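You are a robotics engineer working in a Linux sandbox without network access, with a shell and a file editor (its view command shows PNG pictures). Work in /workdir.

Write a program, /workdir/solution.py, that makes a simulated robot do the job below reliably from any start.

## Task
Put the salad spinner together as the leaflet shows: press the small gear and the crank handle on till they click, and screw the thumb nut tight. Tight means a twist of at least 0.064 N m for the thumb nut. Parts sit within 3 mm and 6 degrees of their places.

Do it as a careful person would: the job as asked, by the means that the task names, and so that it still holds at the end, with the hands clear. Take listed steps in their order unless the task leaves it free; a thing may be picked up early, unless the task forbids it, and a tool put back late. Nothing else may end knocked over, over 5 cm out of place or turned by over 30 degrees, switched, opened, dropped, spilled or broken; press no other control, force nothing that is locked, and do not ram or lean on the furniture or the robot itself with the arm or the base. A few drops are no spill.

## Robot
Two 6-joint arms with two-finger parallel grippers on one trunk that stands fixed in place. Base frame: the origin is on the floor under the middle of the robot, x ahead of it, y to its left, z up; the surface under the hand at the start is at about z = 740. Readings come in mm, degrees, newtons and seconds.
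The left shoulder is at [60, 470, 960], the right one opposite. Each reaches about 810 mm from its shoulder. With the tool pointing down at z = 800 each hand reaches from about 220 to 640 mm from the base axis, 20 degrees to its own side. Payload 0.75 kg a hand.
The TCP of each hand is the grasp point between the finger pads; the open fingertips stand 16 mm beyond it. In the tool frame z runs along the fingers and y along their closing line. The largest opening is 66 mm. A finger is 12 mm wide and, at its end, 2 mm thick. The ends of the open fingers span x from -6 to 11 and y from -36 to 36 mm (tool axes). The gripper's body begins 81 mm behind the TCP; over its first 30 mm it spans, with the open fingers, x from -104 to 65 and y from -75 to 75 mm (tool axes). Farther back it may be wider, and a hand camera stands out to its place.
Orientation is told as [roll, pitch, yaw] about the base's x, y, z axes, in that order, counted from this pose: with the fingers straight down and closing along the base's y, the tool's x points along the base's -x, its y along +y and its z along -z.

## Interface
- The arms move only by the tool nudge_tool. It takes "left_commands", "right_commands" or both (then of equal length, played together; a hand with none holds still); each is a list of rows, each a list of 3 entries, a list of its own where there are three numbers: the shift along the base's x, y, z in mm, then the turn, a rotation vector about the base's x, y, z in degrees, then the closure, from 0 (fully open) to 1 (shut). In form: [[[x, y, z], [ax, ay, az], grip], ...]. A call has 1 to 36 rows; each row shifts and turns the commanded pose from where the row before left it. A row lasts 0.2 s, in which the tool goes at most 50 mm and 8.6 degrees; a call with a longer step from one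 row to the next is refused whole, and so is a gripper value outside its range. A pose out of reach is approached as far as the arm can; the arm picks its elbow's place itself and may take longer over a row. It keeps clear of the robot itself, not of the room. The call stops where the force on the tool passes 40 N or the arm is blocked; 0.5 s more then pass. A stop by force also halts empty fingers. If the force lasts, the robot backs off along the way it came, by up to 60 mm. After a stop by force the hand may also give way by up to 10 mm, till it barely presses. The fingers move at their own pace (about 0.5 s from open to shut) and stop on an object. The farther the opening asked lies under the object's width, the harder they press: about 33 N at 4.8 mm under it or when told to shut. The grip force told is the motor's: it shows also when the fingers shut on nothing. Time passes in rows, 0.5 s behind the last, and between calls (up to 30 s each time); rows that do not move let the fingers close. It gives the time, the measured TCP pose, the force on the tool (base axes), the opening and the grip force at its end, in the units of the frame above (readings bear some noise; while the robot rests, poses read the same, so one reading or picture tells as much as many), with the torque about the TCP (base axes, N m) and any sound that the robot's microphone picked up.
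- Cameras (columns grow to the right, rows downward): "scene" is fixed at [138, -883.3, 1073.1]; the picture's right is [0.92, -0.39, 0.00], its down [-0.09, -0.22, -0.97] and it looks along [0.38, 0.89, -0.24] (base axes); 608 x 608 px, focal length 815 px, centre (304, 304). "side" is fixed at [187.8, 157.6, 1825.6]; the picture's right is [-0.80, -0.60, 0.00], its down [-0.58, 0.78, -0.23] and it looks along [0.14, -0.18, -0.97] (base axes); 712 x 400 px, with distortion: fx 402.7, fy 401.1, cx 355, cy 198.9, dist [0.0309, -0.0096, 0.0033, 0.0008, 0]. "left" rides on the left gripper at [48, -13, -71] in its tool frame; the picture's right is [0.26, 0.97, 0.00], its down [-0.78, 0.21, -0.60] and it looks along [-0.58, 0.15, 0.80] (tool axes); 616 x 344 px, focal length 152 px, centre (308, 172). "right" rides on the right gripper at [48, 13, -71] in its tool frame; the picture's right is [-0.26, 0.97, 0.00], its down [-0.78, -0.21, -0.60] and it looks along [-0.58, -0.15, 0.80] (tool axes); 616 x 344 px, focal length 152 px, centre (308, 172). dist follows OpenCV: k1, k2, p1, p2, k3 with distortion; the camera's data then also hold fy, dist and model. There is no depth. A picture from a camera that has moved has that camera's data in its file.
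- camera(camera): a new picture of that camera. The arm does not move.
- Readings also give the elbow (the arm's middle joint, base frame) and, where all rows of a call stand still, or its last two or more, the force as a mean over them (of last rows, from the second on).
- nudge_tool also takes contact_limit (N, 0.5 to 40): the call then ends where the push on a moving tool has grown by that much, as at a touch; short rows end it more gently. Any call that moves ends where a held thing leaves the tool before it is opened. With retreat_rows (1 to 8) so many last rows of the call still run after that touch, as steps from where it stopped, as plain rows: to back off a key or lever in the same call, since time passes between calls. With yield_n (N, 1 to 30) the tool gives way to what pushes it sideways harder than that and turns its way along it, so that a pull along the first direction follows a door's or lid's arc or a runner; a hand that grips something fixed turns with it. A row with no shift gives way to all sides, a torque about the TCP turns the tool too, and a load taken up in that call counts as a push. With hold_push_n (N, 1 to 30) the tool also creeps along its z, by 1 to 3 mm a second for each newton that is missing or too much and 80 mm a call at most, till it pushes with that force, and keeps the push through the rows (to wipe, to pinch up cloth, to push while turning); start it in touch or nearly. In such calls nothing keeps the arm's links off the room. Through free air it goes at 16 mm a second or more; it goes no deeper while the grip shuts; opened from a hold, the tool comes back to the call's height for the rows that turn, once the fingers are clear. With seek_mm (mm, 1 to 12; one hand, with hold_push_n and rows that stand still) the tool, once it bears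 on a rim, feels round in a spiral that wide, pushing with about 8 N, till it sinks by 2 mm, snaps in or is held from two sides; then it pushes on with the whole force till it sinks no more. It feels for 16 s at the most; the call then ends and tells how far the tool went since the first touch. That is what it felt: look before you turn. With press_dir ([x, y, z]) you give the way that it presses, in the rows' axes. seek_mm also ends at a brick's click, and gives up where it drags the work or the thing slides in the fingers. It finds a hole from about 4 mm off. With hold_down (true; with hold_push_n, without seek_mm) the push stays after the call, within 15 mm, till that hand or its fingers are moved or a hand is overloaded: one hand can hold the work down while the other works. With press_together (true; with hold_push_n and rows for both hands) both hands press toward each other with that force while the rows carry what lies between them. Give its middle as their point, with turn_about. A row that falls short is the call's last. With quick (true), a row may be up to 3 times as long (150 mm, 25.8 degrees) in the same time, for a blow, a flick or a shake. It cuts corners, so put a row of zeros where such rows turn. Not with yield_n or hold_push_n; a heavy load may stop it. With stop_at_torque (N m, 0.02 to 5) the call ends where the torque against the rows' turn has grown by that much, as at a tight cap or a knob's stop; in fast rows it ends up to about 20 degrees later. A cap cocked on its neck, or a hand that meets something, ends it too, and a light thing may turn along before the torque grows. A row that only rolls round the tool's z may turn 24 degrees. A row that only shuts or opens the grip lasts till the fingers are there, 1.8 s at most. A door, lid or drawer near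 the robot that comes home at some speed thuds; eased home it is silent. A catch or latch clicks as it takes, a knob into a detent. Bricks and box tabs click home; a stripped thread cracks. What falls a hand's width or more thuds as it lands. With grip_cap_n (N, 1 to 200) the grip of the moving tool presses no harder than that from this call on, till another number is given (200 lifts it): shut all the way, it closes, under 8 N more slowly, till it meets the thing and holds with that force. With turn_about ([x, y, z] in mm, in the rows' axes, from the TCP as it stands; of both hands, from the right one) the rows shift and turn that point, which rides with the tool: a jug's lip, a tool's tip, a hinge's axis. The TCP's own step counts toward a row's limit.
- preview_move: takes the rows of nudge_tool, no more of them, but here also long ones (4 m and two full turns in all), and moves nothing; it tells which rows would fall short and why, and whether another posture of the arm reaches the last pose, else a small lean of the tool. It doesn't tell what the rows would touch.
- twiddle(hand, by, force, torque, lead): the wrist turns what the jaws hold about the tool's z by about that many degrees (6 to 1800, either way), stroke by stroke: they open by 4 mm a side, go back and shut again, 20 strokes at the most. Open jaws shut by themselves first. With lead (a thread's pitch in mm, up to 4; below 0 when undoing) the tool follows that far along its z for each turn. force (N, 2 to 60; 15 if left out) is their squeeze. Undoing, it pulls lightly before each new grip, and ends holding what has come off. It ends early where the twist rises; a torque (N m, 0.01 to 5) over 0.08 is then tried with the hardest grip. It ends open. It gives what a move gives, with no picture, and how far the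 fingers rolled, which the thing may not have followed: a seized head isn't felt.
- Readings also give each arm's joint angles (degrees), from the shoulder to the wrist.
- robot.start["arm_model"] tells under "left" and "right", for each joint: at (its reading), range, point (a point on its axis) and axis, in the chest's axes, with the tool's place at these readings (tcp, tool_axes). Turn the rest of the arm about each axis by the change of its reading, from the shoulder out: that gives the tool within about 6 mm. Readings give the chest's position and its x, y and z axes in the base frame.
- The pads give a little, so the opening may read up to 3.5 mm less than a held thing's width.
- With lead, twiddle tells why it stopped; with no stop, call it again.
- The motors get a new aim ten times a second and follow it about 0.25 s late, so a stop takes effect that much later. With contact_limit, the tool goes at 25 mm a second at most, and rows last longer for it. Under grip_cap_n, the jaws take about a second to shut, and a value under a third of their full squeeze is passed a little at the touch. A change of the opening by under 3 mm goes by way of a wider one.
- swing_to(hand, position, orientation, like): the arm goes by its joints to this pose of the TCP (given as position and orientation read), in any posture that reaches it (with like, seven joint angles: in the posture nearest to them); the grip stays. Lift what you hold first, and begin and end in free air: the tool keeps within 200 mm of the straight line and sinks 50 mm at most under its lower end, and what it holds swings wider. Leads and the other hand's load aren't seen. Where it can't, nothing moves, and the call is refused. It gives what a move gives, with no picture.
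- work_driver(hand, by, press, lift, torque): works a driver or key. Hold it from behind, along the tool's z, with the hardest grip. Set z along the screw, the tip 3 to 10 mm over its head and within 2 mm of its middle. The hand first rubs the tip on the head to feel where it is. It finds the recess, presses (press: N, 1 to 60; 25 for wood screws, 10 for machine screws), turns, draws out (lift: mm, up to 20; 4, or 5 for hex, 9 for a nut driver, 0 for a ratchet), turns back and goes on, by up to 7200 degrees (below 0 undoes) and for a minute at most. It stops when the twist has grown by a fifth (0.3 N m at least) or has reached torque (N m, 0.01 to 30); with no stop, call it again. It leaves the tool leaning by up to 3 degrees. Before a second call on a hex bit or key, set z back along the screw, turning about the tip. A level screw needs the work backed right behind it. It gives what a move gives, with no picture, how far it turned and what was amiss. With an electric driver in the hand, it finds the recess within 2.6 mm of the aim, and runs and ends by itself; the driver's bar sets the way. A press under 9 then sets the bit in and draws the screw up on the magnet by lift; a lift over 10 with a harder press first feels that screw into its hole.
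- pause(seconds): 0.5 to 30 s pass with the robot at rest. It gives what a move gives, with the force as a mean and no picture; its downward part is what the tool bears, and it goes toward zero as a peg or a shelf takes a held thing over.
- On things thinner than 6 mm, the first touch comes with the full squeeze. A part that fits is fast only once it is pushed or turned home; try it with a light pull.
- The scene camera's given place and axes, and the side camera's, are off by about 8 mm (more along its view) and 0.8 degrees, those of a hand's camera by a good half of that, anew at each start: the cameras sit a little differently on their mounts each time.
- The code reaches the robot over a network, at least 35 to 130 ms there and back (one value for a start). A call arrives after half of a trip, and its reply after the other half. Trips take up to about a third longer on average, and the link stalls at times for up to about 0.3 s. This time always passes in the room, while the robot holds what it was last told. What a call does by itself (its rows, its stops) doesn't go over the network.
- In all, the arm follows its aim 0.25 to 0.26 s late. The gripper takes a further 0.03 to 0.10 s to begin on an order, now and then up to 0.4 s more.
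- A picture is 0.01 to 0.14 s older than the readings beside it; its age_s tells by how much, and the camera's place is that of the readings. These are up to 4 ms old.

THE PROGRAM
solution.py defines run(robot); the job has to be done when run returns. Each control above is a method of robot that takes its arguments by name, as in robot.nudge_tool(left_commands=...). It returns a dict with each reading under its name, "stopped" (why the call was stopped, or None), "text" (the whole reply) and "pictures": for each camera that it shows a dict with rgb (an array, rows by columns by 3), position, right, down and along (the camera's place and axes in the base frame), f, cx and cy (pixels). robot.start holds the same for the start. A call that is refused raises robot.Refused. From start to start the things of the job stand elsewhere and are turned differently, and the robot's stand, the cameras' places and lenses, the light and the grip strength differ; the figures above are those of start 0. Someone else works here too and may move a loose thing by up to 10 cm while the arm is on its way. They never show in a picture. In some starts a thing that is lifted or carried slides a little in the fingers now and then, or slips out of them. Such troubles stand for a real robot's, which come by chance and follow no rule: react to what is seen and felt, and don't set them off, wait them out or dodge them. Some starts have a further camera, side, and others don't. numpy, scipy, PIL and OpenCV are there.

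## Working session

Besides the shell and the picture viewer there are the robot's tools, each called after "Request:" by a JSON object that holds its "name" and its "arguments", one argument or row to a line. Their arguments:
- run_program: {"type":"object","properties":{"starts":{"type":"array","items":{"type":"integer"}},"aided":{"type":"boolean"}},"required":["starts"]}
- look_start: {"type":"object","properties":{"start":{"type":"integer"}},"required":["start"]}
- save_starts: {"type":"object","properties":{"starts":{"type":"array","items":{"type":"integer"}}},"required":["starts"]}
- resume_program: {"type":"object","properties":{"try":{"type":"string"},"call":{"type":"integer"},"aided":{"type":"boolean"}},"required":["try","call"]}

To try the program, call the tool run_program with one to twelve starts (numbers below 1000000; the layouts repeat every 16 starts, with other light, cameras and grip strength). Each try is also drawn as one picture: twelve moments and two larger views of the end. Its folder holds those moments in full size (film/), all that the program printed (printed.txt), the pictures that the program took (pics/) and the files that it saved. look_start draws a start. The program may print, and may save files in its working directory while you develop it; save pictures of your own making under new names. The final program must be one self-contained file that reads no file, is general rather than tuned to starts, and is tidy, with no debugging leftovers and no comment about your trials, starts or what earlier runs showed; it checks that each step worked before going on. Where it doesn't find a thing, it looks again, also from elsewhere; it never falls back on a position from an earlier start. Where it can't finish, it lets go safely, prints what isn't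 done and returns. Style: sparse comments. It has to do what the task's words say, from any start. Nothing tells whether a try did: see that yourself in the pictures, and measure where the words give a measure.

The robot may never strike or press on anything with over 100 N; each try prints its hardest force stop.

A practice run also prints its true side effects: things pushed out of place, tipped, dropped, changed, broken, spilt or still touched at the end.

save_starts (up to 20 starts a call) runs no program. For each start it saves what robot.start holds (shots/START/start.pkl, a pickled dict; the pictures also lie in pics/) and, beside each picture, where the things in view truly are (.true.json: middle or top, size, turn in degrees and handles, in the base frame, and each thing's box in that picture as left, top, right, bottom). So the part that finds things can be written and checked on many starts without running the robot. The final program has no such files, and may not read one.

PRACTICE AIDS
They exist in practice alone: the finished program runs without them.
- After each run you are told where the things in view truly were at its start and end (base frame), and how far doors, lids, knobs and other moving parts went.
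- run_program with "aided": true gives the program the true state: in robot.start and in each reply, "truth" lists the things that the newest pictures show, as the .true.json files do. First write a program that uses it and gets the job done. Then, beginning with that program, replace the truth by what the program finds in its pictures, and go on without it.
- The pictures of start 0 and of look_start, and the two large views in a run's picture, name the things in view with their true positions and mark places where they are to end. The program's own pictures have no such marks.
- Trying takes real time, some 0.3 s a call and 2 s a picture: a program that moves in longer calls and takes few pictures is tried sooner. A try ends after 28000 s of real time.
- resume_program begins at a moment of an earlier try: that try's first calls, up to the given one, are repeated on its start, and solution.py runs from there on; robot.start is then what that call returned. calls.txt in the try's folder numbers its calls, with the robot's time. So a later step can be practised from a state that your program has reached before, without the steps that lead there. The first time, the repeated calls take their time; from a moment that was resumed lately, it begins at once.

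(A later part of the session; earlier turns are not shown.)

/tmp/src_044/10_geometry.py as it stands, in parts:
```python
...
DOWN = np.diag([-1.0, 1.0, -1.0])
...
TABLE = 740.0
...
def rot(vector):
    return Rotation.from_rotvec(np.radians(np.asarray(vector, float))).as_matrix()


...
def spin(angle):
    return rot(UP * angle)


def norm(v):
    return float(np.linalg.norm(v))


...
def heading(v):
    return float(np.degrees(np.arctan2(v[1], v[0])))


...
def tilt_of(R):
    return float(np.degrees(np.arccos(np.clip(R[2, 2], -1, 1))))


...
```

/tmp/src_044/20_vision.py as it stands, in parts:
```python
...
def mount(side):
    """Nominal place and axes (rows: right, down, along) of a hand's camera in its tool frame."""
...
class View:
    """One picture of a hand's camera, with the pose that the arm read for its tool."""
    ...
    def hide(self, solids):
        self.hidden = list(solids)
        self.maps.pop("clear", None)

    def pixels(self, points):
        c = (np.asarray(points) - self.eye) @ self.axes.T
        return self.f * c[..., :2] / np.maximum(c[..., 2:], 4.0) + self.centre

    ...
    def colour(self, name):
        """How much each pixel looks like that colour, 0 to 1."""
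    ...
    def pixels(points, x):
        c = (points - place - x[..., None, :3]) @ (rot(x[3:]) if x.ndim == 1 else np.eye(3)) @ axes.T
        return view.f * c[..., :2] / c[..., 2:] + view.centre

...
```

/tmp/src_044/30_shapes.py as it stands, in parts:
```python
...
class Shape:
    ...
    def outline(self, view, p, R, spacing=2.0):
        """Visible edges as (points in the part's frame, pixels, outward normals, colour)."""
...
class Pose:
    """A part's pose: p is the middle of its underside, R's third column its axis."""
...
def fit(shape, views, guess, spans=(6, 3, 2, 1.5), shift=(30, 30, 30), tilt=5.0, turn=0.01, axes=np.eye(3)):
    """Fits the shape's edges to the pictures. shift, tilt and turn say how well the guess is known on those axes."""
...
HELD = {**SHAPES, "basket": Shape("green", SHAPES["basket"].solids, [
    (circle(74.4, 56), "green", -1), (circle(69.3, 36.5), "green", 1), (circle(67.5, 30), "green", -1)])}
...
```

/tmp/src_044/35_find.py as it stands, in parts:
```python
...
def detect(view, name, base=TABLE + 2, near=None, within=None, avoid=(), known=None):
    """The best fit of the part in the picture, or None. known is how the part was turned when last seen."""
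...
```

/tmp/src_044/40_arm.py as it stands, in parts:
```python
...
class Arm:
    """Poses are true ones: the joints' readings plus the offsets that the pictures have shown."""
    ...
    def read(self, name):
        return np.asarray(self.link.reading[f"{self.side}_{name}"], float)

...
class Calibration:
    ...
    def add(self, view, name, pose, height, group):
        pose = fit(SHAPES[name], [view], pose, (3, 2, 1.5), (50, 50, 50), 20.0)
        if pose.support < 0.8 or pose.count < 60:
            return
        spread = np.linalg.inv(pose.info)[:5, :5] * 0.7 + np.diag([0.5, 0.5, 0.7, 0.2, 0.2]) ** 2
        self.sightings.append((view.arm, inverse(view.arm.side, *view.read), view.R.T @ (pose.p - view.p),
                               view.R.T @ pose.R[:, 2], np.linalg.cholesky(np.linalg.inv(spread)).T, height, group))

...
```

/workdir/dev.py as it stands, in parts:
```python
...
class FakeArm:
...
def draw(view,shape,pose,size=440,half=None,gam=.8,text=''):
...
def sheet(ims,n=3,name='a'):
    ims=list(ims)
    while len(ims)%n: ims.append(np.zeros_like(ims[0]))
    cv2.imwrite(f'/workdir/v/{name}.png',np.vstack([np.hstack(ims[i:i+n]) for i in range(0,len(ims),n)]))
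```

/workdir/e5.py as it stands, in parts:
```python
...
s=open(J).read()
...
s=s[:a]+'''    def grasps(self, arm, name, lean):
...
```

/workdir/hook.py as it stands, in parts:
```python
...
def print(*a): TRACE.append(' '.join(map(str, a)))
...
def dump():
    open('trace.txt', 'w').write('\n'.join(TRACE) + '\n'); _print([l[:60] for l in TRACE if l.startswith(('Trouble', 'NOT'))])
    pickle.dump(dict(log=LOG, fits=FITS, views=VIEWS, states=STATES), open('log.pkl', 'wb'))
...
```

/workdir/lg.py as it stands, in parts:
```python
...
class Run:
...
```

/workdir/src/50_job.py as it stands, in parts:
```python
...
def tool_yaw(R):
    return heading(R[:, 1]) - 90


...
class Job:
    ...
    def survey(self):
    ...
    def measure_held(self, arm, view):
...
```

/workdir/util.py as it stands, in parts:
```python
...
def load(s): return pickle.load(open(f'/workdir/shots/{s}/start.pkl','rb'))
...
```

View /workdir/v/a.png

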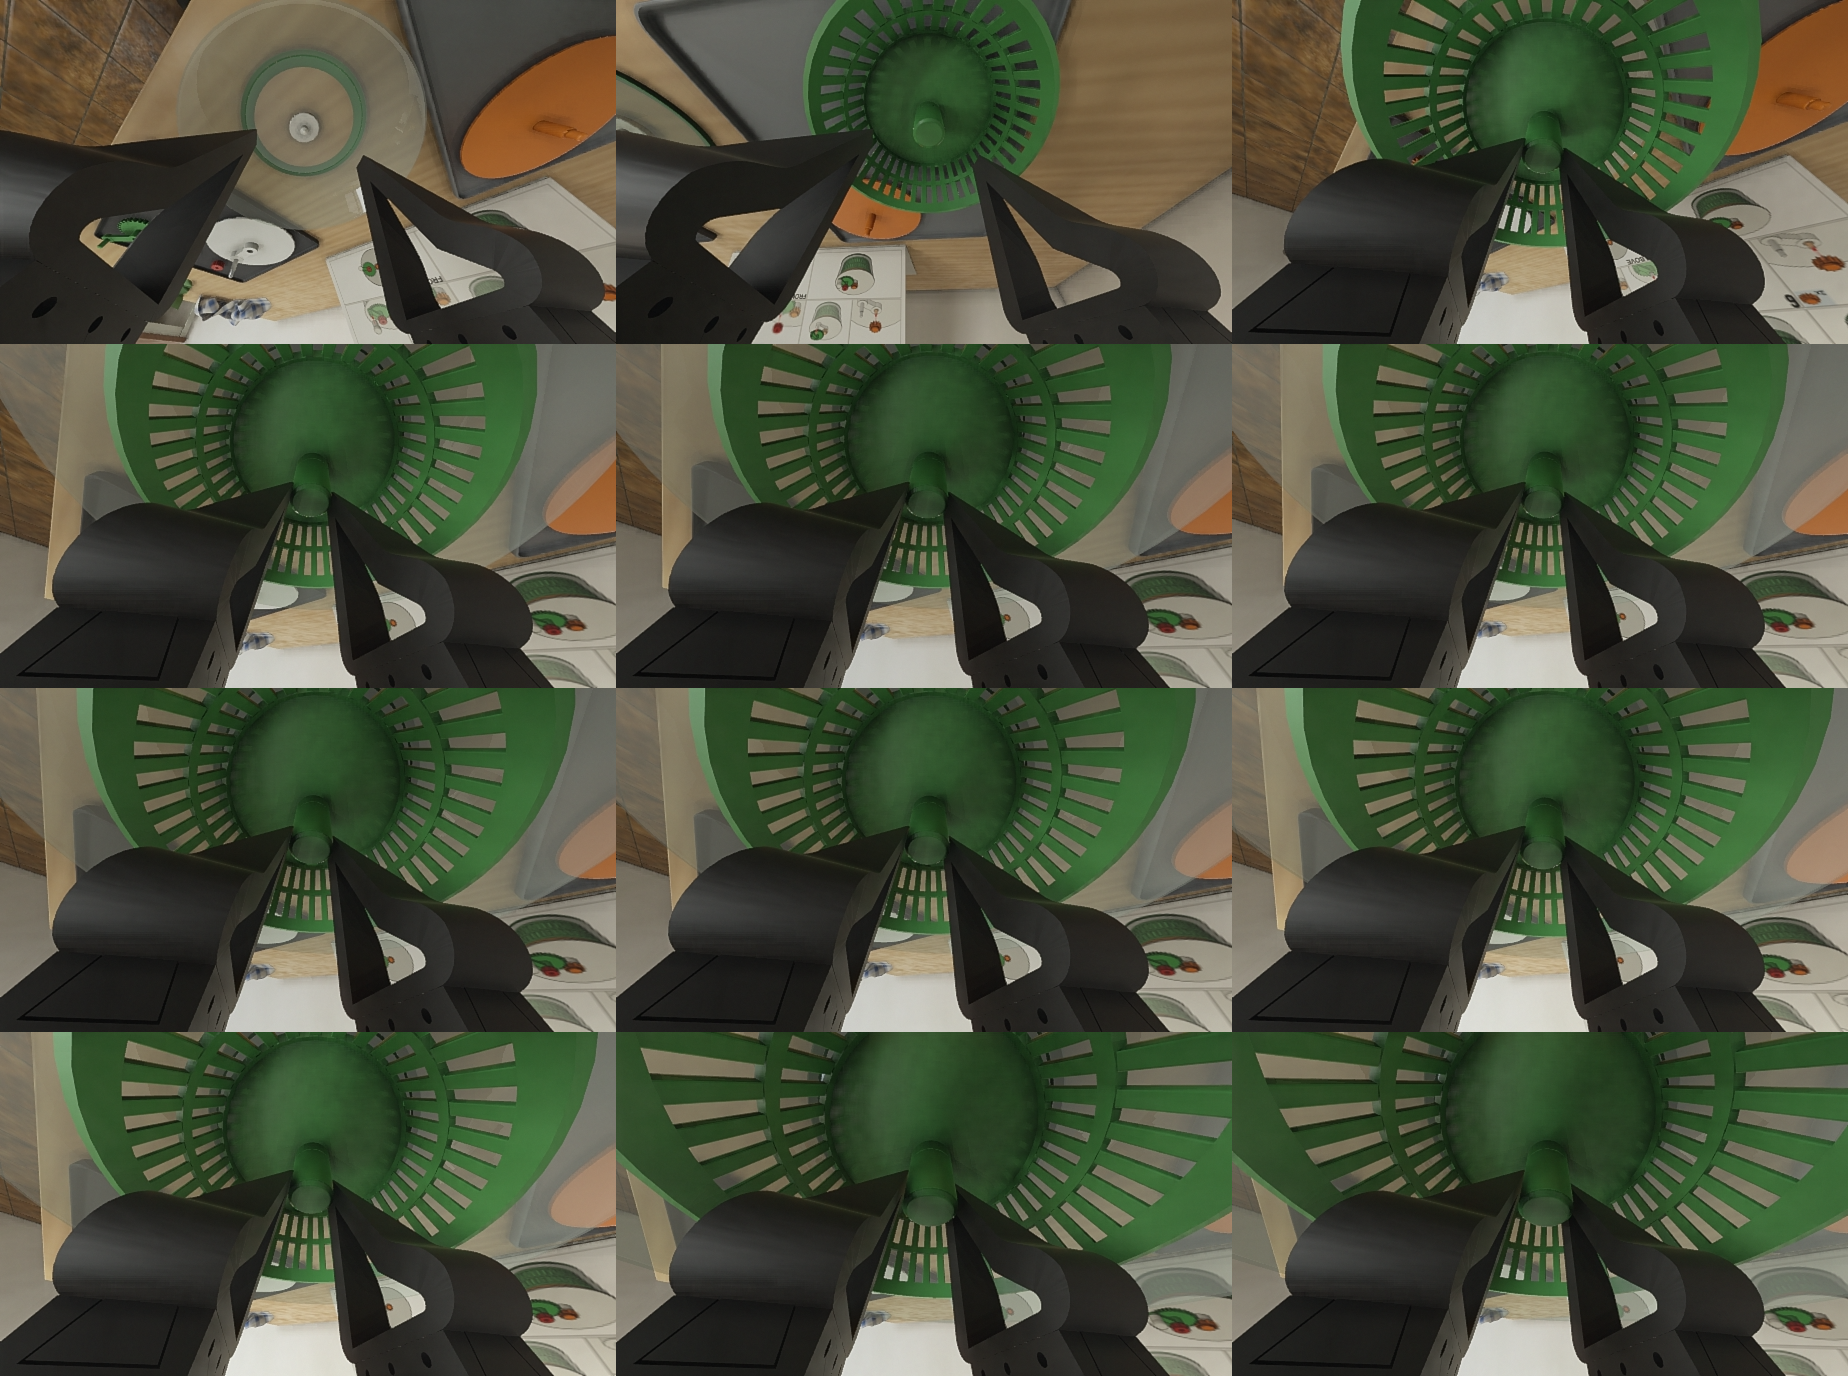

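```bash
cd /workdir && cat util.py | head -30; cat > rp.py <<'E'
"""offline replay of the survey of a try that has only pictures"""
import glob,pickle,json,sys,os,cv2,numpy as np
exec(''.join(open(f).read() for f in sorted(glob.glob('/workdir/src/*.py'))))
from dev import draw,sheet
np.set_printoptions(precision=2,suppress=True,linewidth=200)
def picture(f):
    d=json.load(open(f[:-3]+'json')); d['rgb']=cv2.imread(f)[...,::-1].copy(); return d
class Replay:
    class Refused(Exception): pass
    def __init__(s,tag,start):
        s.dir=f'/workdir/runs/{tag}/pics/'; s.files=sorted(f for f in glob.glob(s.dir+'*.png') if not os.path.basename(f).startswith('000')); s.i=0
        s.start=dict(start); s.r=dict(start)
    def camera(s,camera):
        f=s.files[s.i]; assert camera in f,(camera,f); s.i+=1; return {'pictures':{camera:picture(f)},'text':''}
    def nudge_tool(s,**k): return {**s.r,'stopped':None}
def job_of(tag,start):
    rb=Replay(tag,start); j=Job(rb); Arm.travel=lambda *a,**k:None; j.survey(); j.rb=rb; return j
def view(j,n,side,width=66):
    return View(j.arms[side],picture(j.rb.dir+f'{n:03d}_{side}.png'),width)
def ps(p): return f'({p.p} y{heading(p.R[:, 0]):.0f} t{tilt_of(p.R):.1f} s{p.support:.2f}/{p.count})' if p else 'None'
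E
cat > t59.py <<'E'
from rp import *
L=pickle.load(open('runs/047_start104/log.pkl','rb'))['log']
start=next(r for n,k,r in L if 'clock' in r and 'left_position' in r)
print(L[0][2].keys(), start['clock'])
E
python3 t59.py
```

```text
import pickle,cv2,numpy as np,json,glob
def load(s): return pickle.load(open(f'/workdir/shots/{s}/start.pkl','rb'))
def truth(s):
    T={}
    for f in glob.glob(f'/workdir/shots/{s}/pics/*.true.json'):
        for t in json.load(open(f))['things']: T[t['name']]=t
    return T
def crop(im,x0,y0,x1,y1,k):
    return cv2.resize(im[y0:y1,x0:x1],None,fx=k,fy=k,interpolation=cv2.INTER_CUBIC)
def grid(im,x0,y0,x1,y1,k,st=20,gam=.6):
    o=crop(im,x0,y0,x1,y1,k); o=(255*(o/255)**gam).astype(np.uint8)
    for x in range(-(-x0//st)*st,x1,st):
        cv2.putText(o,str(x),(int((x-x0+.5)*k)-10,10),0,.35,(255,0,0),1)
        for y in range(-(-y0//st)*st,y1,st): cv2.circle(o,(int((x-x0+.5)*k),int((y-y0+.5)*k)),1,(0,0,255),-1)
    for y in range(-(-y0//st)*st,y1,st): cv2.putText(o,str(y),(0,int((y-y0+.5)*k)+4),0,.35,(255,0,0),1)
    return o
dict_keys(['stopped', 'text', 'taken', 'truth']) 2.1
```

Request:
{"name": "save_starts", "arguments": {
  "starts": [104]
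}}

```text
shots/104: start.pkl, pics/000_scene.true.json, pics/000_right.true.json, pics/000_left.true.json, pics/000_side.true.json
```

```bash
cd /workdir && cat > t59.py <<'E'
from rp import *
from util import load
j=job_of('046_start104',load(104))
for s,a in j.arms.items(): print(s,a.offset,a.bias,a.lens[0]-mount(s)[0])
for n,p in j.parts.items(): print(n,ps(p))
b=detect(view(j,84,'left'),'bowl',TABLE,np.array([415,0,740.]),130); print('bowl',ps(b)); j.parts['bowl']=b
v=view(j,89,'left'); k=detect(v,'basket',744,j.parts['basket'].p,120); print(ps(k))
a=j.arms['left']; a.holds='basket'; Arm.width=property(lambda s:23.8)
a.held=Pose([3.3,0,29.8],(rot([0,-3,0])@DOWN).T)
ims=[]
for n in (100,107,116,120,128,131,136,140,148,153,162,168,178,182,193,197,208,211,221,226,230):
    v=view(j,n,'left',23.8)
    if n==100: a.held=Pose([3.3,0,29.8],v.R.T)
    p=j.measure_held(a,v); print(n,'tcp',v.p,'held',a.held.p,ps(p),'gap',round(p.p[2]-b.p[2]-9,1))
    v.hide([]); ims.append(draw(v,HELD['basket'],p,380,text=str(n)))
sheet(ims,5)
for n in (240,249): print(ps(detect(view(j,n,'left'),'basket',749,b.p,45)))
E
python3 t59.py
```

```text
left [ 0.5   0.38 -0.39 -3.23  3.78 -3.58] [-0.63  0.24  0.5 ] [-0.28 -0.77  2.35]
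right [-0.75 -0.12  0.11  3.6   0.58  3.06] [ 0.03 -0.19 -0.12] [ 4.64  4.73 -2.93]
bowl ([516.01 -14.78 741.63] y0 t0.3 s0.88/230)
basket ([424.1  333.88 744.52] y-0 t0.7 s1.00/147)
disc ([576.8  228.83 743.69] y0 t0.3 s1.00/99)
lid ([ 534.61 -235.96  744.37] y-84 t0.4 s0.99/154)
wheel ([ 371.69 -358.91  742.53] y-132 t0.2 s0.78/136)
gear ([362.02  42.85 742.  ] y6 t0.0 s0.64/28)
nut ([ 542.8  -373.01  741.92] y0 t0.0 s0.65/13)
handle ([ 474.02 -371.84  742.23] y0 t0.0 s1.00/17)
bowl ([409.84   9.82 741.32] y-0 t0.6 s1.00/241)
([422.81 335.08 744.41] y0 t0.5 s0.95/137)
100 tcp [409.03   8.89 878.68] held [ 9.18 -1.14 20.28] ([403.45  14.65 857.88] y0 t1.9 s0.39/77) gap 107.6
107 tcp [416.4    3.03 803.38] held [10.24 -1.27 20.  ] ([410.12   8.8  782.55] y0 t1.4 s0.41/79) gap 32.2
116 tcp [419.63  -0.37 801.21] held [10.96 -1.32 18.18] ([413.21   5.34 781.76] y1 t0.7 s0.40/73) gap 31.4
120 tcp [417.81   1.7  801.06] held [11.05 -1.32 18.06] ([411.47   7.35 781.63] y1 t0.2 s0.42/76) gap 31.3
128 tcp [419.64  -0.25 798.98] held [11.62 -1.38 16.1 ] ([412.86   5.95 781.32] y1 t0.2 s0.44/74) gap 31.0
131 tcp [417.59   2.36 798.96] held [11.66 -1.44 15.48] ([410.91   8.51 781.77] y0 t1.0 s0.43/72) gap 31.4
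136 tcp [417.75   2.35 794.69] held [10.97 -1.54 12.66] ([411.07   8.24 780.42] y1 t0.2 s0.43/68) gap 30.1
140 tcp [416.21   4.86 794.41] held [10.64 -1.57 12.51] ([409.62  10.81 780.51] y1 t0.5 s0.43/68) gap 30.2
148 tcp [421.23  -1.18 780.71] held [13.08 -1.28  2.28] ([412.61   7.98 776.28] y1 t1.0 s0.32/20) gap 26.0
153 tcp [420.09   0.13 780.64] held [13.34 -1.13  1.93] ([411.5    9.64 776.3 ] y0 t0.1 s0.33/20) gap 26.0
162 tcp [422.12  -2.02 780.91] held [19.63 -1.09  0.98] ([409.92  12.67 776.14] y-0 t3.7 s0.24/10) gap 25.8
168 tcp [423.34  -5.14 783.86] held [22.39 -1.13 -1.6 ] ([408.81  11.84 781.49] y1 t0.4 s0.35/8) gap 31.2
178 tcp [421.85  -6.42 778.92] held [ 23.48  -1.14 -14.28] ([404.65  13.14 787.76] y3 t6.6 s0.29/2) gap 37.4
182 tcp [418.25 -18.93 779.19] held [17.35 -1.35 -7.52] ([406.03  -4.54 780.89] y-0 t3.9 s0.13/4) gap 30.6
193 tcp [422.77 -21.32 776.96] held [18.33 -1.38 -3.1 ] ([411.32  -6.73 775.1 ] y-3 t2.8 s0.27/6) gap 24.8
197 tcp [424.99  -9.79 777.62] held [ 18.81  -1.38 -15.01] ([409.8    7.57 784.64] y1 t5.7 s0.29/2) gap 34.3
208 tcp [424.91  -9.99 775.32] held [30.17 -1.37 -6.53] ([404.37  12.86 772.03] y3 t6.2 s0.23/3) gap 21.7
211 tcp [429.23 -15.98 773.24] held [ 35.4   -1.37 -12.14] ([405.11  12.66 772.59] y1 t5.1 s0.44/4) gap 22.3
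221 tcp [434.07 -24.   768.84] held [ 28.16  -1.38 -20.28] ([412.72   0.57 780.96] y2 t5.3 s0.33/2) gap 30.6
226 tcp [430.15 -20.58 769.  ] held [ 23.05  -1.38 -18.98] ([412.85   0.46 781.29] y0 t5.4 s0.16/3) gap 31.0
230 tcp [426.17 -11.16 775.51] held [ 29.08  -1.4  -11.96] ([406.23  12.69 770.54] y1 t10.8 s0.45/5) gap 20.2
([414.09  -0.85 749.46] y0 t0.3 s0.93/193)
([413.97  -1.04 749.18] y-0 t0.2 s0.94/210)
```

View /workdir/v/a.png

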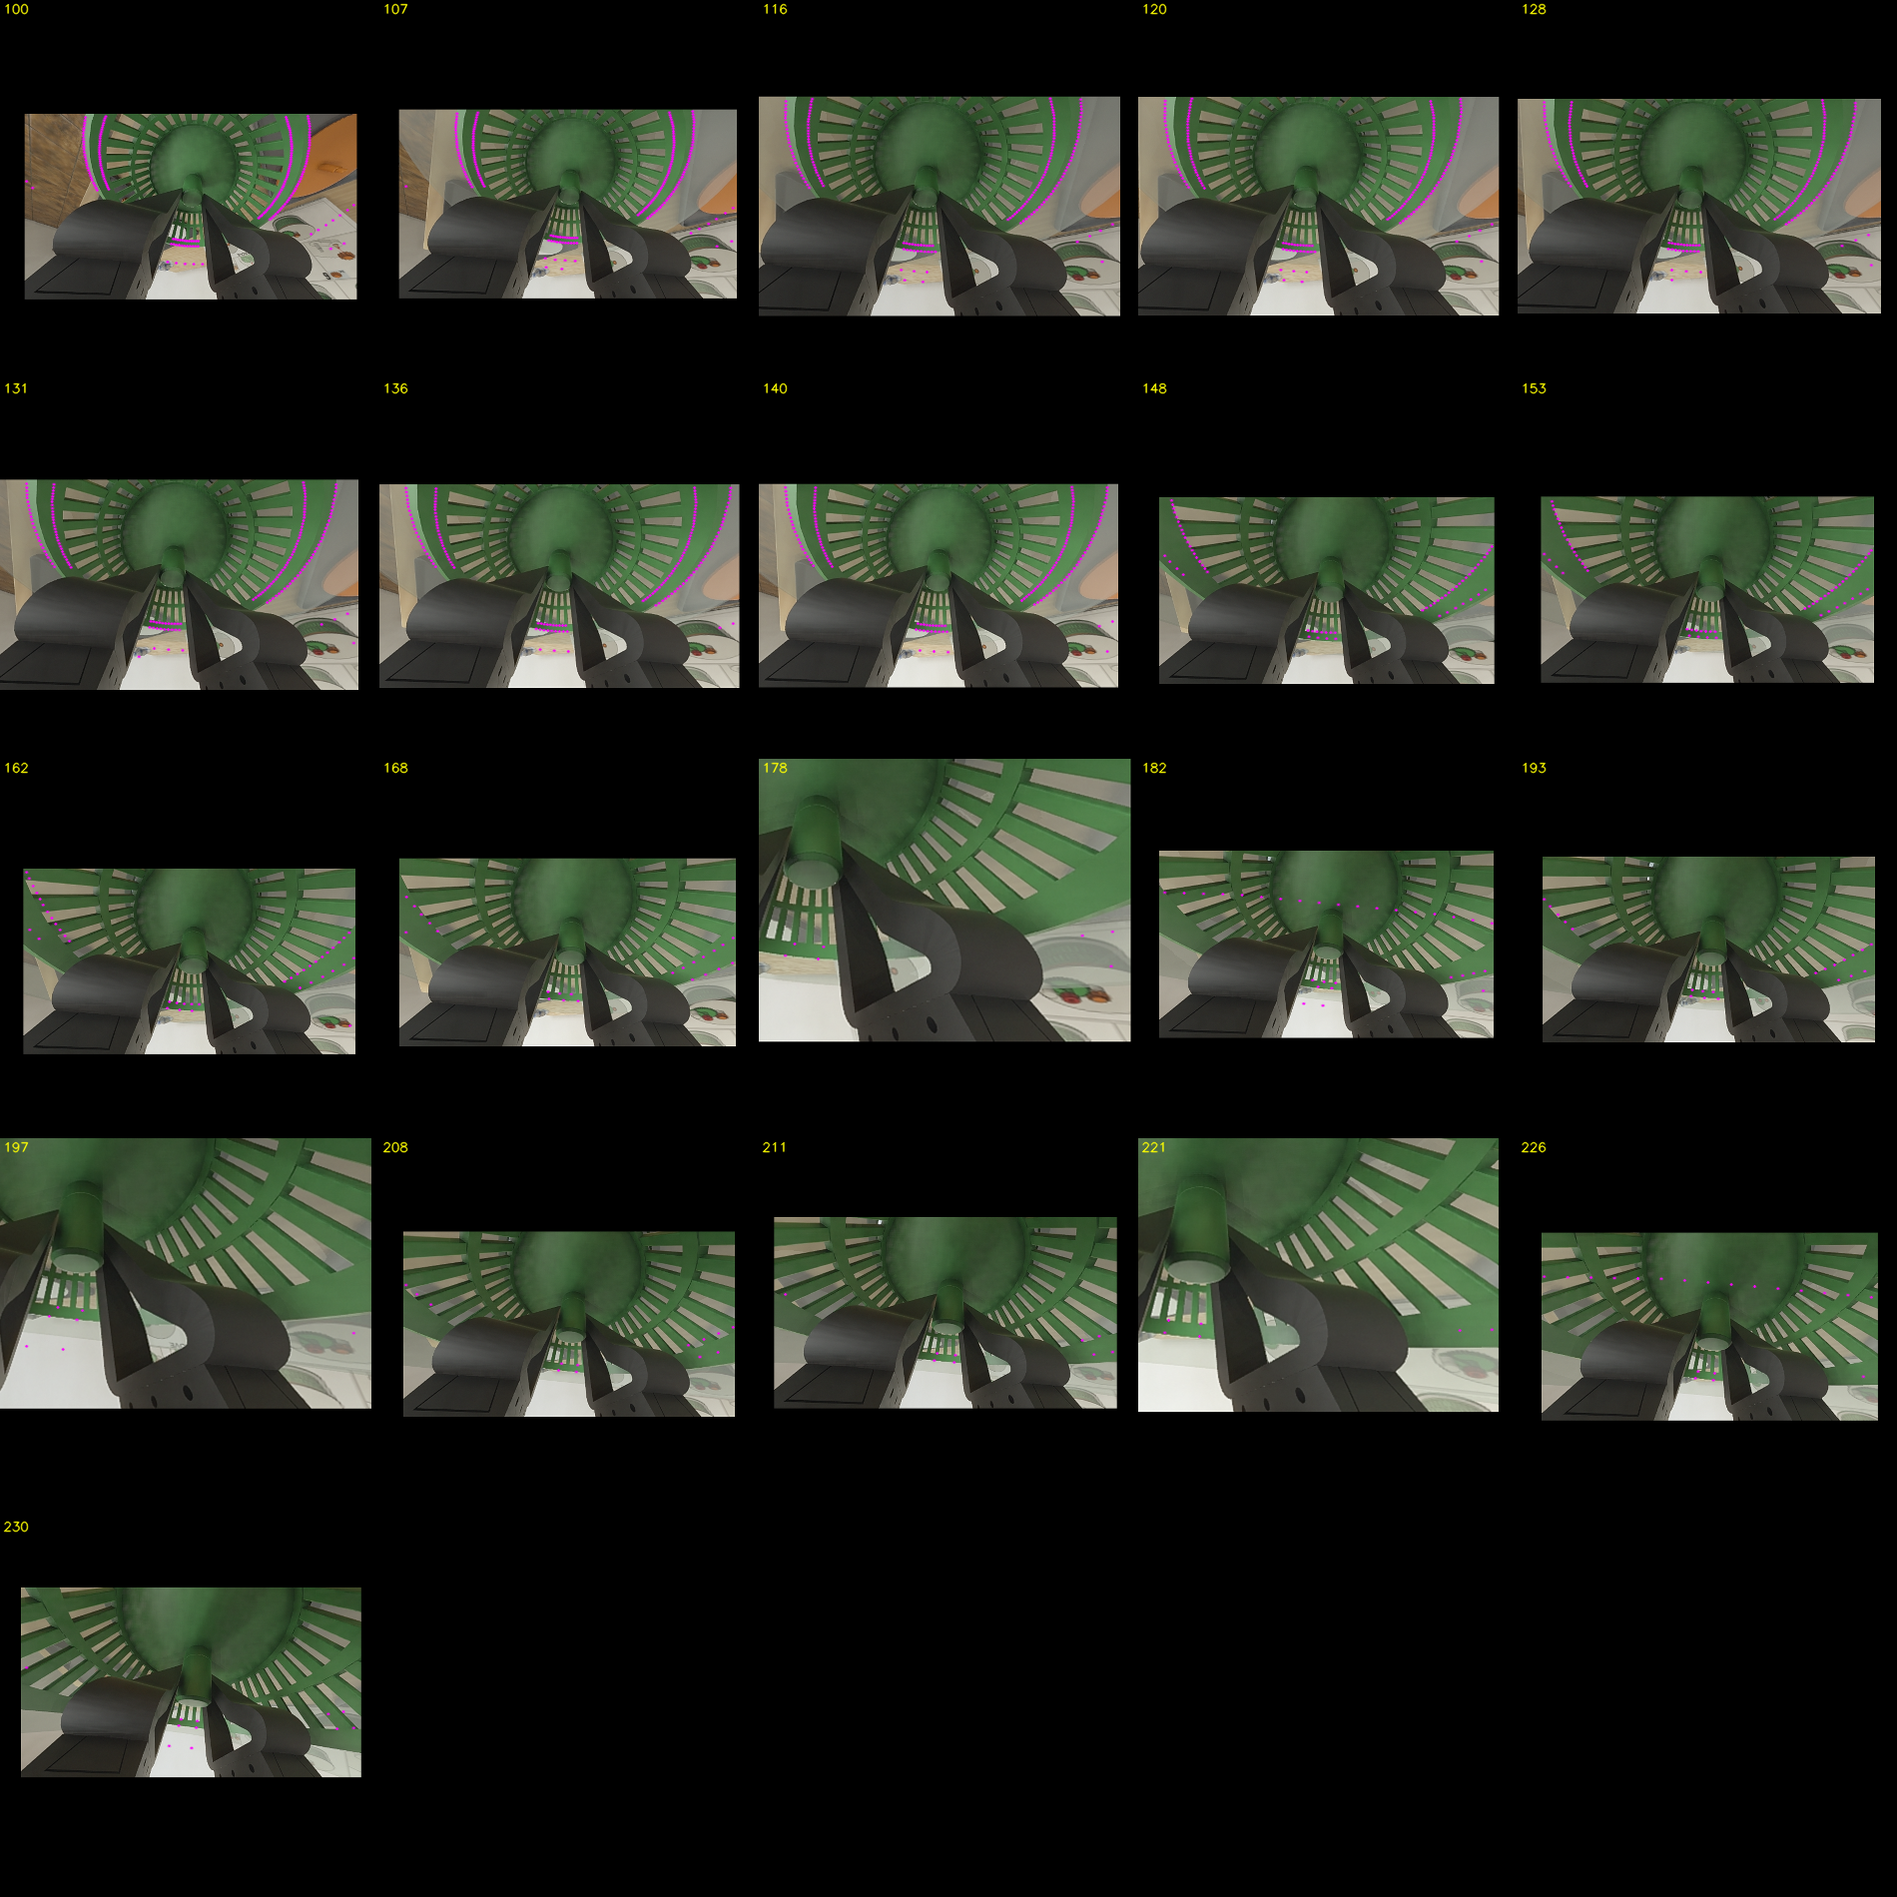

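```bash
cd /workdir && cat > t60.py <<'E'
from rp import *
from util import load
j=job_of('046_start104',load(104))
a=j.arms['left']
S=[]
for n in (100,107,116,120,128,136,148,162,178):
    v=view(j,n,'left',23.8)
    if n==100: R0=v.R.T
    out=[]
    for dz in range(-8,33,4):
        g=Pose(v.p+v.R@[3.3,0,29.8+dz],v.R@R0)
        p=fit(HELD['basket'],[v],g,(5,3,2,1.5),(3,1,3),(1.0,3.0),0.01,spin(tool_yaw(v.R)))
        h=v.R.T@(p.p-v.p); out.append(f'{dz}:({h[0]:.0f},{h[2]:.0f}) {p.support:.2f}/{p.count}')
    print(n,' '.join(out))
E
python3 t60.py
```

```text
100 -8:(6,23) 0.11/26 -4:(2,24) 0.07/21 0:(3,29) 0.04/12 4:(4,35) 0.02/8 8:(4,37) 0.03/10 12:(3,41) 0.01/5 16:(2,45) 0.04/16 20:(4,52) 0.16/76 24:(5,55) 0.21/104 28:(6,56) 0.29/142 32:(2,59) 0.07/42
107 -8:(5,23) 0.07/18 -4:(2,24) 0.06/16 0:(3,30) 0.04/14 4:(2,32) 0.04/15 8:(3,37) 0.02/9 12:(2,40) 0.02/11 16:(3,46) 0.04/19 20:(7,53) 0.15/73 24:(6,55) 0.16/81 28:(5,56) 0.14/76 32:(3,59) 0.09/51
116 -8:(3,21) 0.06/16 -4:(4,27) 0.05/16 0:(3,29) 0.06/19 4:(2,33) 0.04/16 8:(3,39) 0.03/13 12:(3,43) 0.04/17 16:(6,49) 0.14/62 20:(6,51) 0.10/50 24:(5,53) 0.10/51 28:(4,57) 0.08/44 32:(4,62) 0.06/34
120 -8:(4,22) 0.07/16 -4:(4,27) 0.06/16 0:(3,29) 0.06/20 4:(2,32) 0.04/14 8:(2,37) 0.04/16 12:(4,43) 0.04/17 16:(7,49) 0.15/65 20:(5,51) 0.08/41 24:(6,54) 0.09/48 28:(4,57) 0.09/48 32:(3,63) 0.07/37
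128 -8:(4,22) 0.05/12 -4:(4,27) 0.05/15 0:(3,30) 0.05/16 4:(2,32) 0.05/17 8:(3,37) 0.04/17 12:(5,44) 0.09/36 16:(5,47) 0.07/35 20:(5,50) 0.06/29 24:(5,52) 0.06/32 28:(4,59) 0.07/38 32:(3,61) 0.07/39
136 -8:(4,22) 0.07/16 -4:(3,25) 0.06/18 0:(2,29) 0.04/13 4:(2,34) 0.04/14 8:(5,40) 0.06/26 12:(5,43) 0.06/25 16:(5,46) 0.08/36 20:(4,48) 0.05/27 24:(4,55) 0.07/35 28:(3,57) 0.06/34 32:(2,61) 0.07/37
148 -8:(4,23) 0.04/10 -4:(4,27) 0.05/15 0:(3,30) 0.05/16 4:(2,32) 0.04/13 8:(4,38) 0.06/23 12:(3,42) 0.06/25 16:(4,46) 0.06/26 20:(2,49) 0.06/29 24:(4,54) 0.03/16 28:(6,59) 0.05/25 32:(5,63) 0.04/23
162 -8:(3,21) 0.03/8 -4:(3,27) 0.05/14 0:(3,30) 0.05/15 4:(3,32) 0.05/18 8:(3,38) 0.02/8 12:(5,43) 0.05/21 16:(4,47) 0.05/23 20:(2,49) 0.06/30 24:(4,54) 0.03/15 28:(3,57) 0.03/17 32:(4,62) 0.05/25
178 -8:(4,22) 0.04/9 -4:(4,26) 0.06/17 0:(3,29) 0.04/13 4:(3,34) 0.03/12 8:(4,39) 0.03/13 12:(4,42) 0.04/18 16:(4,47) 0.06/27 20:(3,50) 0.06/27 24:(4,54) 0.03/15 28:(4,58) 0.03/18 32:(4,62) 0.04/22
```

```bash
cd /workdir && grep -h "measure:" runs/04[457]*/trace.txt | awk '{print}' | grep -E "w2[34]\.[0-9] " | sed -E 's/.*held ([^ ]*) s([^ ]*) w([^ ]*) \(([^ ]*) .* T\(([^ ]*) z([0-9]*).*/\1 \2 \4 \6/' | awk '{split($3,a,","); printf "%s s%s dz%.0f | ", $1,$2,a[3]-$4} END{print ""}' | fold -w 220
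```

```text
3.6,-0.0,28.9 s0.24 dz1 | 2.7,-0.1,28.8 s0.21 dz2 | 3.4,0.3,30.5 s0.31 dz-0 | 1.3,0.1,29.4 s0.34 dz1 | 1.3,0.2,29.4 s0.32 dz2 | 1.3,0.2,29.5 s0.34 dz1 | 2.2,-0.0,29.7 s0.20 dz3 | 2.3,0.3,29.7 s0.20 dz4 | 3.5,-0.1,29.8 s0
.22 dz3 | 0.9,0.2,30.5 s0.33 dz0 | 0.9,0.2,30.5 s0.30 dz-1 | 1.0,0.2,30.6 s0.32 dz0 | 3.0,0.4,31.2 s0.32 dz1 | 1.6,0.3,31.1 s0.33 dz1 | 1.5,0.2,31.1 s0.35 dz0 | 3.5,0.2,31.1 s0.29 dz-1 | 3.5,0.2,31.2 s0.28 dz-1 | 3.6,0.2
,31.2 s0.28 dz-1 | -0.5,0.2,29.7 s0.36 dz2 | -0.4,0.2,29.8 s0.36 dz-1 | -0.4,0.2,29.8 s0.36 dz-1 | 4.0,-0.2,29.7 s0.26 dz2 | 4.1,-0.2,29.7 s0.25 dz1 | 4.2,-0.2,29.7 s0.25 dz0 | 1.2,0.1,30.7 s0.31 dz0 | 1.2,0.2,31.4 s0.31
 dz-0 | 1.2,0.2,31.5 s0.33 dz0 | 2.9,0.3,30.5 s0.30 dz0 | 2.9,0.2,30.5 s0.31 dz0 | 2.9,0.2,30.5 s0.30 dz0 | 3.7,0.1,30.6 s0.35 dz0 | 3.8,0.1,30.7 s0.37 dz0 | 3.8,0.1,30.7 s0.35 dz-1 | 2.9,-0.2,30.7 s0.22 dz1 | 2.9,-0.1,3
0.7 s0.20 dz2 | 3.5,-0.2,31.0 s0.19 dz-1 | 2.0,0.3,54.5 s0.30 dz-2 | 3.2,-0.2,52.8 s0.27 dz0 | 3.4,-0.1,52.7 s0.31 dz0 | 5.0,0.2,31.3 s0.34 dz0 | 5.0,0.2,31.3 s0.32 dz0 | 5.1,0.3,31.3 s0.34 dz-0 | 0.5,-0.1,28.1 s0.19 dz-
1 | 0.2,-0.0,28.1 s0.22 dz2 | 1.5,-0.3,28.3 s0.23 dz-1 | 3.9,0.3,54.5 s0.26 dz1 | 4.1,0.3,54.5 s0.26 dz2 | 5.5,0.2,54.6 s0.28 dz1 | 2.7,0.2,31.0 s0.35 dz-1 | 2.7,0.2,31.0 s0.36 dz0 | 3.1,0.3,30.9 s0.36 dz1 | 0.6,0.2,30.5
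 s0.29 dz0 | 0.7,0.2,30.6 s0.31 dz1 | 0.6,0.2,30.6 s0.30 dz1 | 3.5,-0.3,31.3 s0.26 dz3 | 3.6,-0.3,31.3 s0.26 dz3 | 3.9,-0.2,31.4 s0.23 dz2 | 2.9,0.3,30.7 s0.30 dz-1 | 3.0,0.3,30.8 s0.30 dz-0 | 3.0,0.3,30.8 s0.33 dz-1 | 1
.0,-0.0,29.2 s0.32 dz0 | 1.1,0.1,29.3 s0.33 dz0 | 1.8,0.0,29.2 s0.33 dz3 | 4.4,0.0,30.0 s0.33 dz-1 | 4.4,0.0,30.0 s0.33 dz0 | 4.4,0.0,30.0 s0.32 dz-1 | 0.9,0.3,30.6 s0.33 dz-0 | 0.9,0.3,30.6 s0.29 dz-0 | 1.1,0.3,30.6 s0.
30 dz-1 | 4.1,-0.4,30.2 s0.23 dz1 | 3.2,-0.5,30.1 s0.21 dz1 | 3.5,0.0,31.6 s0.24 dz-1 | 0.6,0.2,39.4 s0.31 dz0 | 0.6,0.2,39.4 s0.33 dz-1 | 0.6,0.2,39.4 s0.31 dz-1 | 3.6,0.0,31.2 s0.28 dz-1 | 3.6,0.0,31.2 s0.30 dz-0 | 3.6
,0.0,31.2 s0.32 dz-1 | 2.5,0.2,30.9 s0.35 dz-2 | 2.5,0.2,31.0 s0.33 dz-0 | 2.5,0.3,31.0 s0.33 dz-2 | 
```

```bash
cd /workdir && cat > t61.py <<'E'
# set of held-basket views with the first guess and the truth
from lg import *
import os,re
out=[]
for d in sorted(glob.glob('runs/0[34]*')):
    tag=os.path.basename(d)
    try: r=Run(tag)
    except Exception: continue
    f=d+'/trace.txt' if os.path.exists(d+'/trace.txt') else d+'/printed.txt'
    picks=[(int(m[1]),np.array(m[2].split(','),float)) for m in re.finditer(r' (\d+) pick: basket .* held (\S+)',open(f).read())]
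    if not picks or not r.d['states'].get('0'): continue
    seen=set()
    for F in r.fits:
        if F['name']=='basket' and 'measure_held' in (F['by'],F['by2']) and F['view'] not in seen:
            seen.add(F['view']); w=r.d['views'][F['view']]
            pk=[p for p in picks if p[0]<=w['call']]
            t=w['truth'].get('basket')
            if not pk or not t or w['width']<12: continue
            out.append(dict(tag=tag,w=w,arm=F['arm'],held=pk[-1][1],result=F['result'],z=t['foot_top_z'][0],tilt=t['tilt']))
print(len(out)); pickle.dump(out,open('basket_set.pkl','wb'))
E
python3 t61.py
cat > t62.py <<'E'
from rp import *
from dev import FakeArm
from util import load
from multiprocessing import Pool
S=pickle.load(open('basket_set.pkl','rb'))
def mk(s):
    a=FakeArm(s['w']['side']); a.offset,a.lens,a.gain,a.bias=s['arm']
    pic=dict(s['w']['picture']); pic['rgb']=cv2.imdecode(pic['png'],1); return View(a,pic,s['w']['width'])
if not any(s['tag']=='046_start104' for s in S):
    j=job_of('046_start104',load(104)); a=j.arms['left']
    for n,z in ((100,825),(107,749.5),(116,749),(120,749),(128,749),(136,749),(148,749),(162,749)):
        pic=picture(j.rb.dir+f'{n}_left.png'); pic['png']=cv2.imencode('.png',pic.pop('rgb'))[1]
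        S.append(dict(tag='046_start104',w=dict(side='left',picture=pic,width=23.8,call=n),arm=(a.offset,a.lens,a.gain,a.bias),held=np.array([3.3,0,29.8]),z=z,tilt=0))
    pickle.dump(S,open('basket_set.pkl','wb'))
def one(s):
    v=mk(s); a=v.arm; a.holds,a.width='basket',23.8; a.held=Pose(s['held'],v.R.T)
    p=Job.measure_held(None,a,v)
    return s['tag'],s['w']['call'],a.held.p,p.p[2]-s['z'],tilt_of(p.R),p.support,p.count,v.p[2]-s['z']
if __name__=='__main__':
    R=Pool(8).map(one,S)
    for r in R:
        if abs(r[3])>4.5 or r[7]>38 or r[5]<.15: print(r[0],r[1],r[2],'dz %.1f t%.1f s%.2f/%d true depth %.0f'%r[3:])
    print(len(R),'bad',sum(abs(r[3])>4.5 for r in R),'median count',np.median([r[6] for r in R]))
E
nproc; python3 t62.py
```

```text
208
2
034_start33 84 [ 2.96 -0.19 53.38] dz 1.5 t1.3 s0.24/137 true depth 55
034_start33 90 [ 3.01 -0.01 53.06] dz 4.2 t0.5 s0.25/139 true depth 57
034_start33 101 [ 3.33 -0.05 53.15] dz 4.3 t0.4 s0.22/125 true depth 58
045_start76 81 [ 2.11  0.26 52.78] dz -0.1 t1.2 s0.20/102 true depth 53
045_start76 87 [ 2.04  0.32 54.56] dz -0.7 t0.1 s0.31/161 true depth 54
045_start76 94 [ 2.24  0.44 54.57] dz -1.9 t0.7 s0.33/171 true depth 53
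045_start80 127 [ 3.94  0.3  54.52] dz 1.1 t1.4 s0.24/144 true depth 56
045_start80 133 [ 4.14  0.35 54.52] dz 1.3 t0.5 s0.27/157 true depth 56
045_start80 145 [ 5.5   0.17 54.6 ] dz 1.0 t1.0 s0.28/162 true depth 56
047_start103 89 [ 0.56  0.21 39.35] dz -0.2 t0.4 s0.29/126 true depth 39
047_start103 95 [ 0.59  0.2  39.37] dz -1.3 t0.2 s0.32/138 true depth 38
046_start104 100 [ 9.18 -1.14 20.28] dz 32.9 t1.9 s0.39/77 true depth 54
046_start104 107 [ 7.55  0.72 55.73] dz -2.3 t1.2 s0.30/143 true depth 54
046_start104 116 [ 9.03  0.71 53.56] dz -2.1 t0.2 s0.28/129 true depth 52
046_start104 120 [ 9.22  0.63 53.52] dz -2.2 t0.4 s0.30/138 true depth 52
046_start104 128 [10.11  0.58 51.27] dz -2.2 t0.1 s0.30/134 true depth 50
046_start104 136 [ 9.64  0.36 47.26] dz -2.5 t0.4 s0.31/131 true depth 46
046_start104 162 [10.49 -0.38 30.91] dz -0.4 t3.3 s0.14/40 true depth 32
216 bad 1 median count 109.0
```

```bash
cd /workdir && cat > t63.py <<'E'
from t62 import *
import rp
def scores(shape, view, guess, dz, pen):
    edges = [e for e in shape.outline(view, guess.p+dz*view.R[:,2], guess.R, 4.0) if e[3] == shape.colour]
    points, _, normals = (np.vstack([e[i] for e in edges]) for i in range(3))
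    pivot = view.p + 8 * view.R[:, 2]
    like, clear, limit = view.colour(shape.colour), view.clear(), np.array(view.rgb.shape[1::-1]) - 1
    at = lambda image, uv: image[tuple(np.moveaxis(np.clip(np.rint(uv), 0, limit).astype(int), 2, 0)[::-1])]
    shifts = np.mgrid[-6:6.1:1.0, 0:1, -9:30.1:1.5].reshape(3, -1).T
    out=[]
    for tip in range(-15, 16, 3):
        swung = rot(view.R @ [0, tip, 0])
        p = pivot + swung @ (guess.p - pivot) + shifts @ view.R.T
        R = swung @ guess.R
        uv = view.pixels(p[:, None] + points @ R.T)
        seen = at(clear, uv); i=at(like, uv - 2.5 * normals)
        step = (i - at(like, uv + 2.5 * normals) - pen*(1-i)) * seen
        score = step.sum(1) / (seen.sum(1) + 0.2 * len(points)) - 0.004 * (abs(tip) + np.linalg.norm(shifts, axis=1))
        out.append(np.c_[p[:,2],score])
    return np.vstack(out)
V=[(0,0),(0,1),(10,0),(10,.5),(10,1),(20,0),(20,1)]
def two(s):
    v=mk(s); g=Pose(v.p+v.R@s['held'],np.eye(3)); r=[]
    for dz,pen in V:
        o=scores(HELD['basket'],v,g,dz,pen); e=np.abs(o[:,0]-s['z'])
        r.append(o[e<5,1].max()-o[e>9,1].max())
    return s['tag'],s['w']['call'],v.p[2]-s['z'],np.array(r)
if __name__=='__main__':
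    R=Pool(2).map(two,S)
    M=np.array([r[3] for r in R]); slid=np.array([r[2]>38 for r in R])
    print(V); print('plain min',M[~slid].min(0),'p5',np.percentile(M[~slid],5,axis=0),'med',np.median(M[~slid],0))
    for r in R:
        if r[2]>38 or r[3].min()<0.02: print(r[0],r[1],round(r[2]),r[3])
E
time python3 t63.py
```

```text
[(0, 0), (0, 1), (10, 0), (10, 0.5), (10, 1), (20, 0), (20, 1)]
plain min [0.11 0.15 0.1  0.13 0.13 0.1  0.14] p5 [0.19 0.32 0.18 0.25 0.31 0.18 0.32] med [0.25 0.42 0.23 0.34 0.41 0.23 0.41]
034_start33 84 55 [0.1  0.3  0.1  0.21 0.31 0.11 0.32]
034_start33 90 57 [0.08 0.28 0.08 0.18 0.29 0.09 0.32]
034_start33 101 58 [0.07 0.27 0.06 0.16 0.27 0.06 0.27]
045_start76 81 53 [0.02 0.15 0.05 0.11 0.18 0.05 0.2 ]
045_start76 87 54 [0.01 0.15 0.04 0.11 0.19 0.03 0.18]
045_start76 94 53 [0.03 0.15 0.04 0.11 0.18 0.04 0.18]
045_start80 127 56 [0.07 0.26 0.06 0.16 0.26 0.07 0.28]
045_start80 133 56 [0.08 0.27 0.09 0.18 0.28 0.09 0.29]
045_start80 145 56 [0.04 0.23 0.06 0.16 0.26 0.07 0.28]
047_start103 89 39 [0.24 0.41 0.19 0.3  0.36 0.19 0.35]
047_start103 95 38 [0.24 0.38 0.19 0.27 0.33 0.19 0.34]
046_start104 100 54 [-0.02  0.08  0.    0.06  0.11  0.01  0.13]
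046_start104 107 54 [0.01 0.12 0.01 0.07 0.13 0.03 0.16]
046_start104 116 52 [0.06 0.18 0.09 0.15 0.21 0.09 0.22]
046_start104 120 52 [0.07 0.19 0.08 0.15 0.21 0.09 0.21]
046_start104 128 50 [0.07 0.17 0.07 0.13 0.19 0.09 0.21]
046_start104 136 46 [0.16 0.34 0.16 0.28 0.37 0.16 0.34]
real	5m9.766s
user	9m13.226s
sys	0m44.867s
```

```bash
cd /workdir && grep -n -B6 -A14 "left the tool" runs/036_start44/trace.txt | cut -c1-190; grep -h "Trouble" runs/0[34]*/trace.txt runs/046*/printed.txt | sort | uniq -c | sort -rn
```

```text
44- 183 push: 4 (364.1,4.6,814.9 y57 t0.3) T(364,4 z819 y53 t0) F-0
45- 188 seated: True (363.8,5.4,815.4 y58 t0.2 s0.92/237) rel 0.2,1.9,0.7 T(364,4 z820 y53 t0)
46-== 4 at call 188 clock 221.9 pics 40 cpu 32 wall 355
47- 192 inspect: lid (362.5,5.5,817.7 y58 t0.7 s0.92/232) T(364,4 z820 y53 t0)
48- 215 inspect: lid (350.1,-82.7,816.8 y98 t0.9 s0.90/175) T(352,-84 z820 y99 t0)
49- 219 inspect: lid (351.8,-82.1,816.7 y106 t0.6 s0.93/239) T(352,-84 z820 y99 t0)
50:   [228] stopped in row 2 (right hand): the held thing left the tool; the commanded pose is now the measured one
51- 240 inspect: lid (350.9,-81.9,816.7 y166 t0.5 s0.93/240) T(351,-84 z820 y133 t0)
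52- 242 inspect: lid (350.5,-82.2,816.6 y166 t0.6 s0.97/249) T(351,-84 z820 y133 t0)
53- 263 inspect: lid (350.5,-81.9,816.7 y166 t0.6 s0.94/241) T(351,-84 z820 y133 t0)
54- 265 inspect: lid (350.6,-82.1,816.7 y166 t0.6 s0.94/245) T(351,-84 z820 y133 t0)
55- 286 inspect: lid (350.5,-82.1,816.6 y166 t0.6 s0.96/249) T(351,-84 z820 y133 t0)
56-Trouble: the lid could not be turned.
57- 288 inspect: lid (350.5,-82.1,816.5 y164 t0.6 s0.97/251) T(351,-84 z820 y133 t0)
58- 309 inspect: lid (350.7,-82.0,816.7 y166 t0.6 s0.95/246) T(351,-84 z820 y133 t0)
59- 311 inspect: lid (350.9,-82.1,816.8 y166 t0.5 s0.97/252) T(351,-84 z820 y133 t0)
60- 332 inspect: lid (350.9,-82.0,816.7 y166 t0.5 s0.94/244) T(351,-84 z820 y133 t0)
61- 334 inspect: lid (350.7,-82.0,816.7 y166 t0.6 s0.95/246) T(351,-84 z820 y133 t0)
62- 355 inspect: lid (350.9,-81.9,816.5 y166 t0.6 s0.93/241) T(351,-84 z820 y133 t0)
63- 357 inspect: lid (350.6,-81.9,816.8 y166 t0.6 s0.97/252) T(351,-84 z820 y133 t0)
64- 378 inspect: lid (350.6,-82.2,816.6 y166 t0.6 s0.93/242) T(351,-84 z820 y133 t0)
     45 Trouble: the lid is out of reach.
      9 Trouble: the right arm was stopped on its way.
      7 Trouble: the left arm was stopped on its way.
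      6 Trouble: the lid could not be turned.
      5 Trouble: the wheel is nowhere to be seen.
      5 Trouble: the handle is nowhere to be seen.
      5 Trouble: the bowl is nowhere to be seen.
      4 Trouble: the lid is nowhere to be seen.
      4 Trouble: the handle sits askew in the fingers.
      4 Trouble: injected.
      3 Trouble: the handle is not in its place.
      3 Trouble: the handle has fallen over.
      3 Trouble: the handle could not be gripped.
      2 Trouble: the nut could not be gripped.
      2 Trouble: the handle does not click on.
      1 Trouble: the nut is not on the stud.
      1 Trouble: the nut is not in its place.
      1 Trouble: the lid is out of the right arm's reach.
      1 Trouble: the handle is out of the right arm's reach.
      1 Trouble: the handle is out of reach.
      1 Trouble: the handle has tipped over in the fingers.
      1 Trouble: the gear sits askew in the fingers.
      1 Trouble: the gear has slipped out of the fingers.
      1 Trouble: the basket is not in its place.
      1 Trouble the wheel is not where it was
      1 Trouble INJECT wheel at 34/263 -> T(392,-366 z744 y-94 t0)
      1 Trouble INJECT wheel at 11/289 -> T(304,-362 z744 y99 t0)
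      1 Trouble INJECT handle at 169/434 -> T(459,-321 z737 y144 t83)
      1 Trouble INJECT handle at 1/85 -> T(294,-213 z735 y-174 t83)
```

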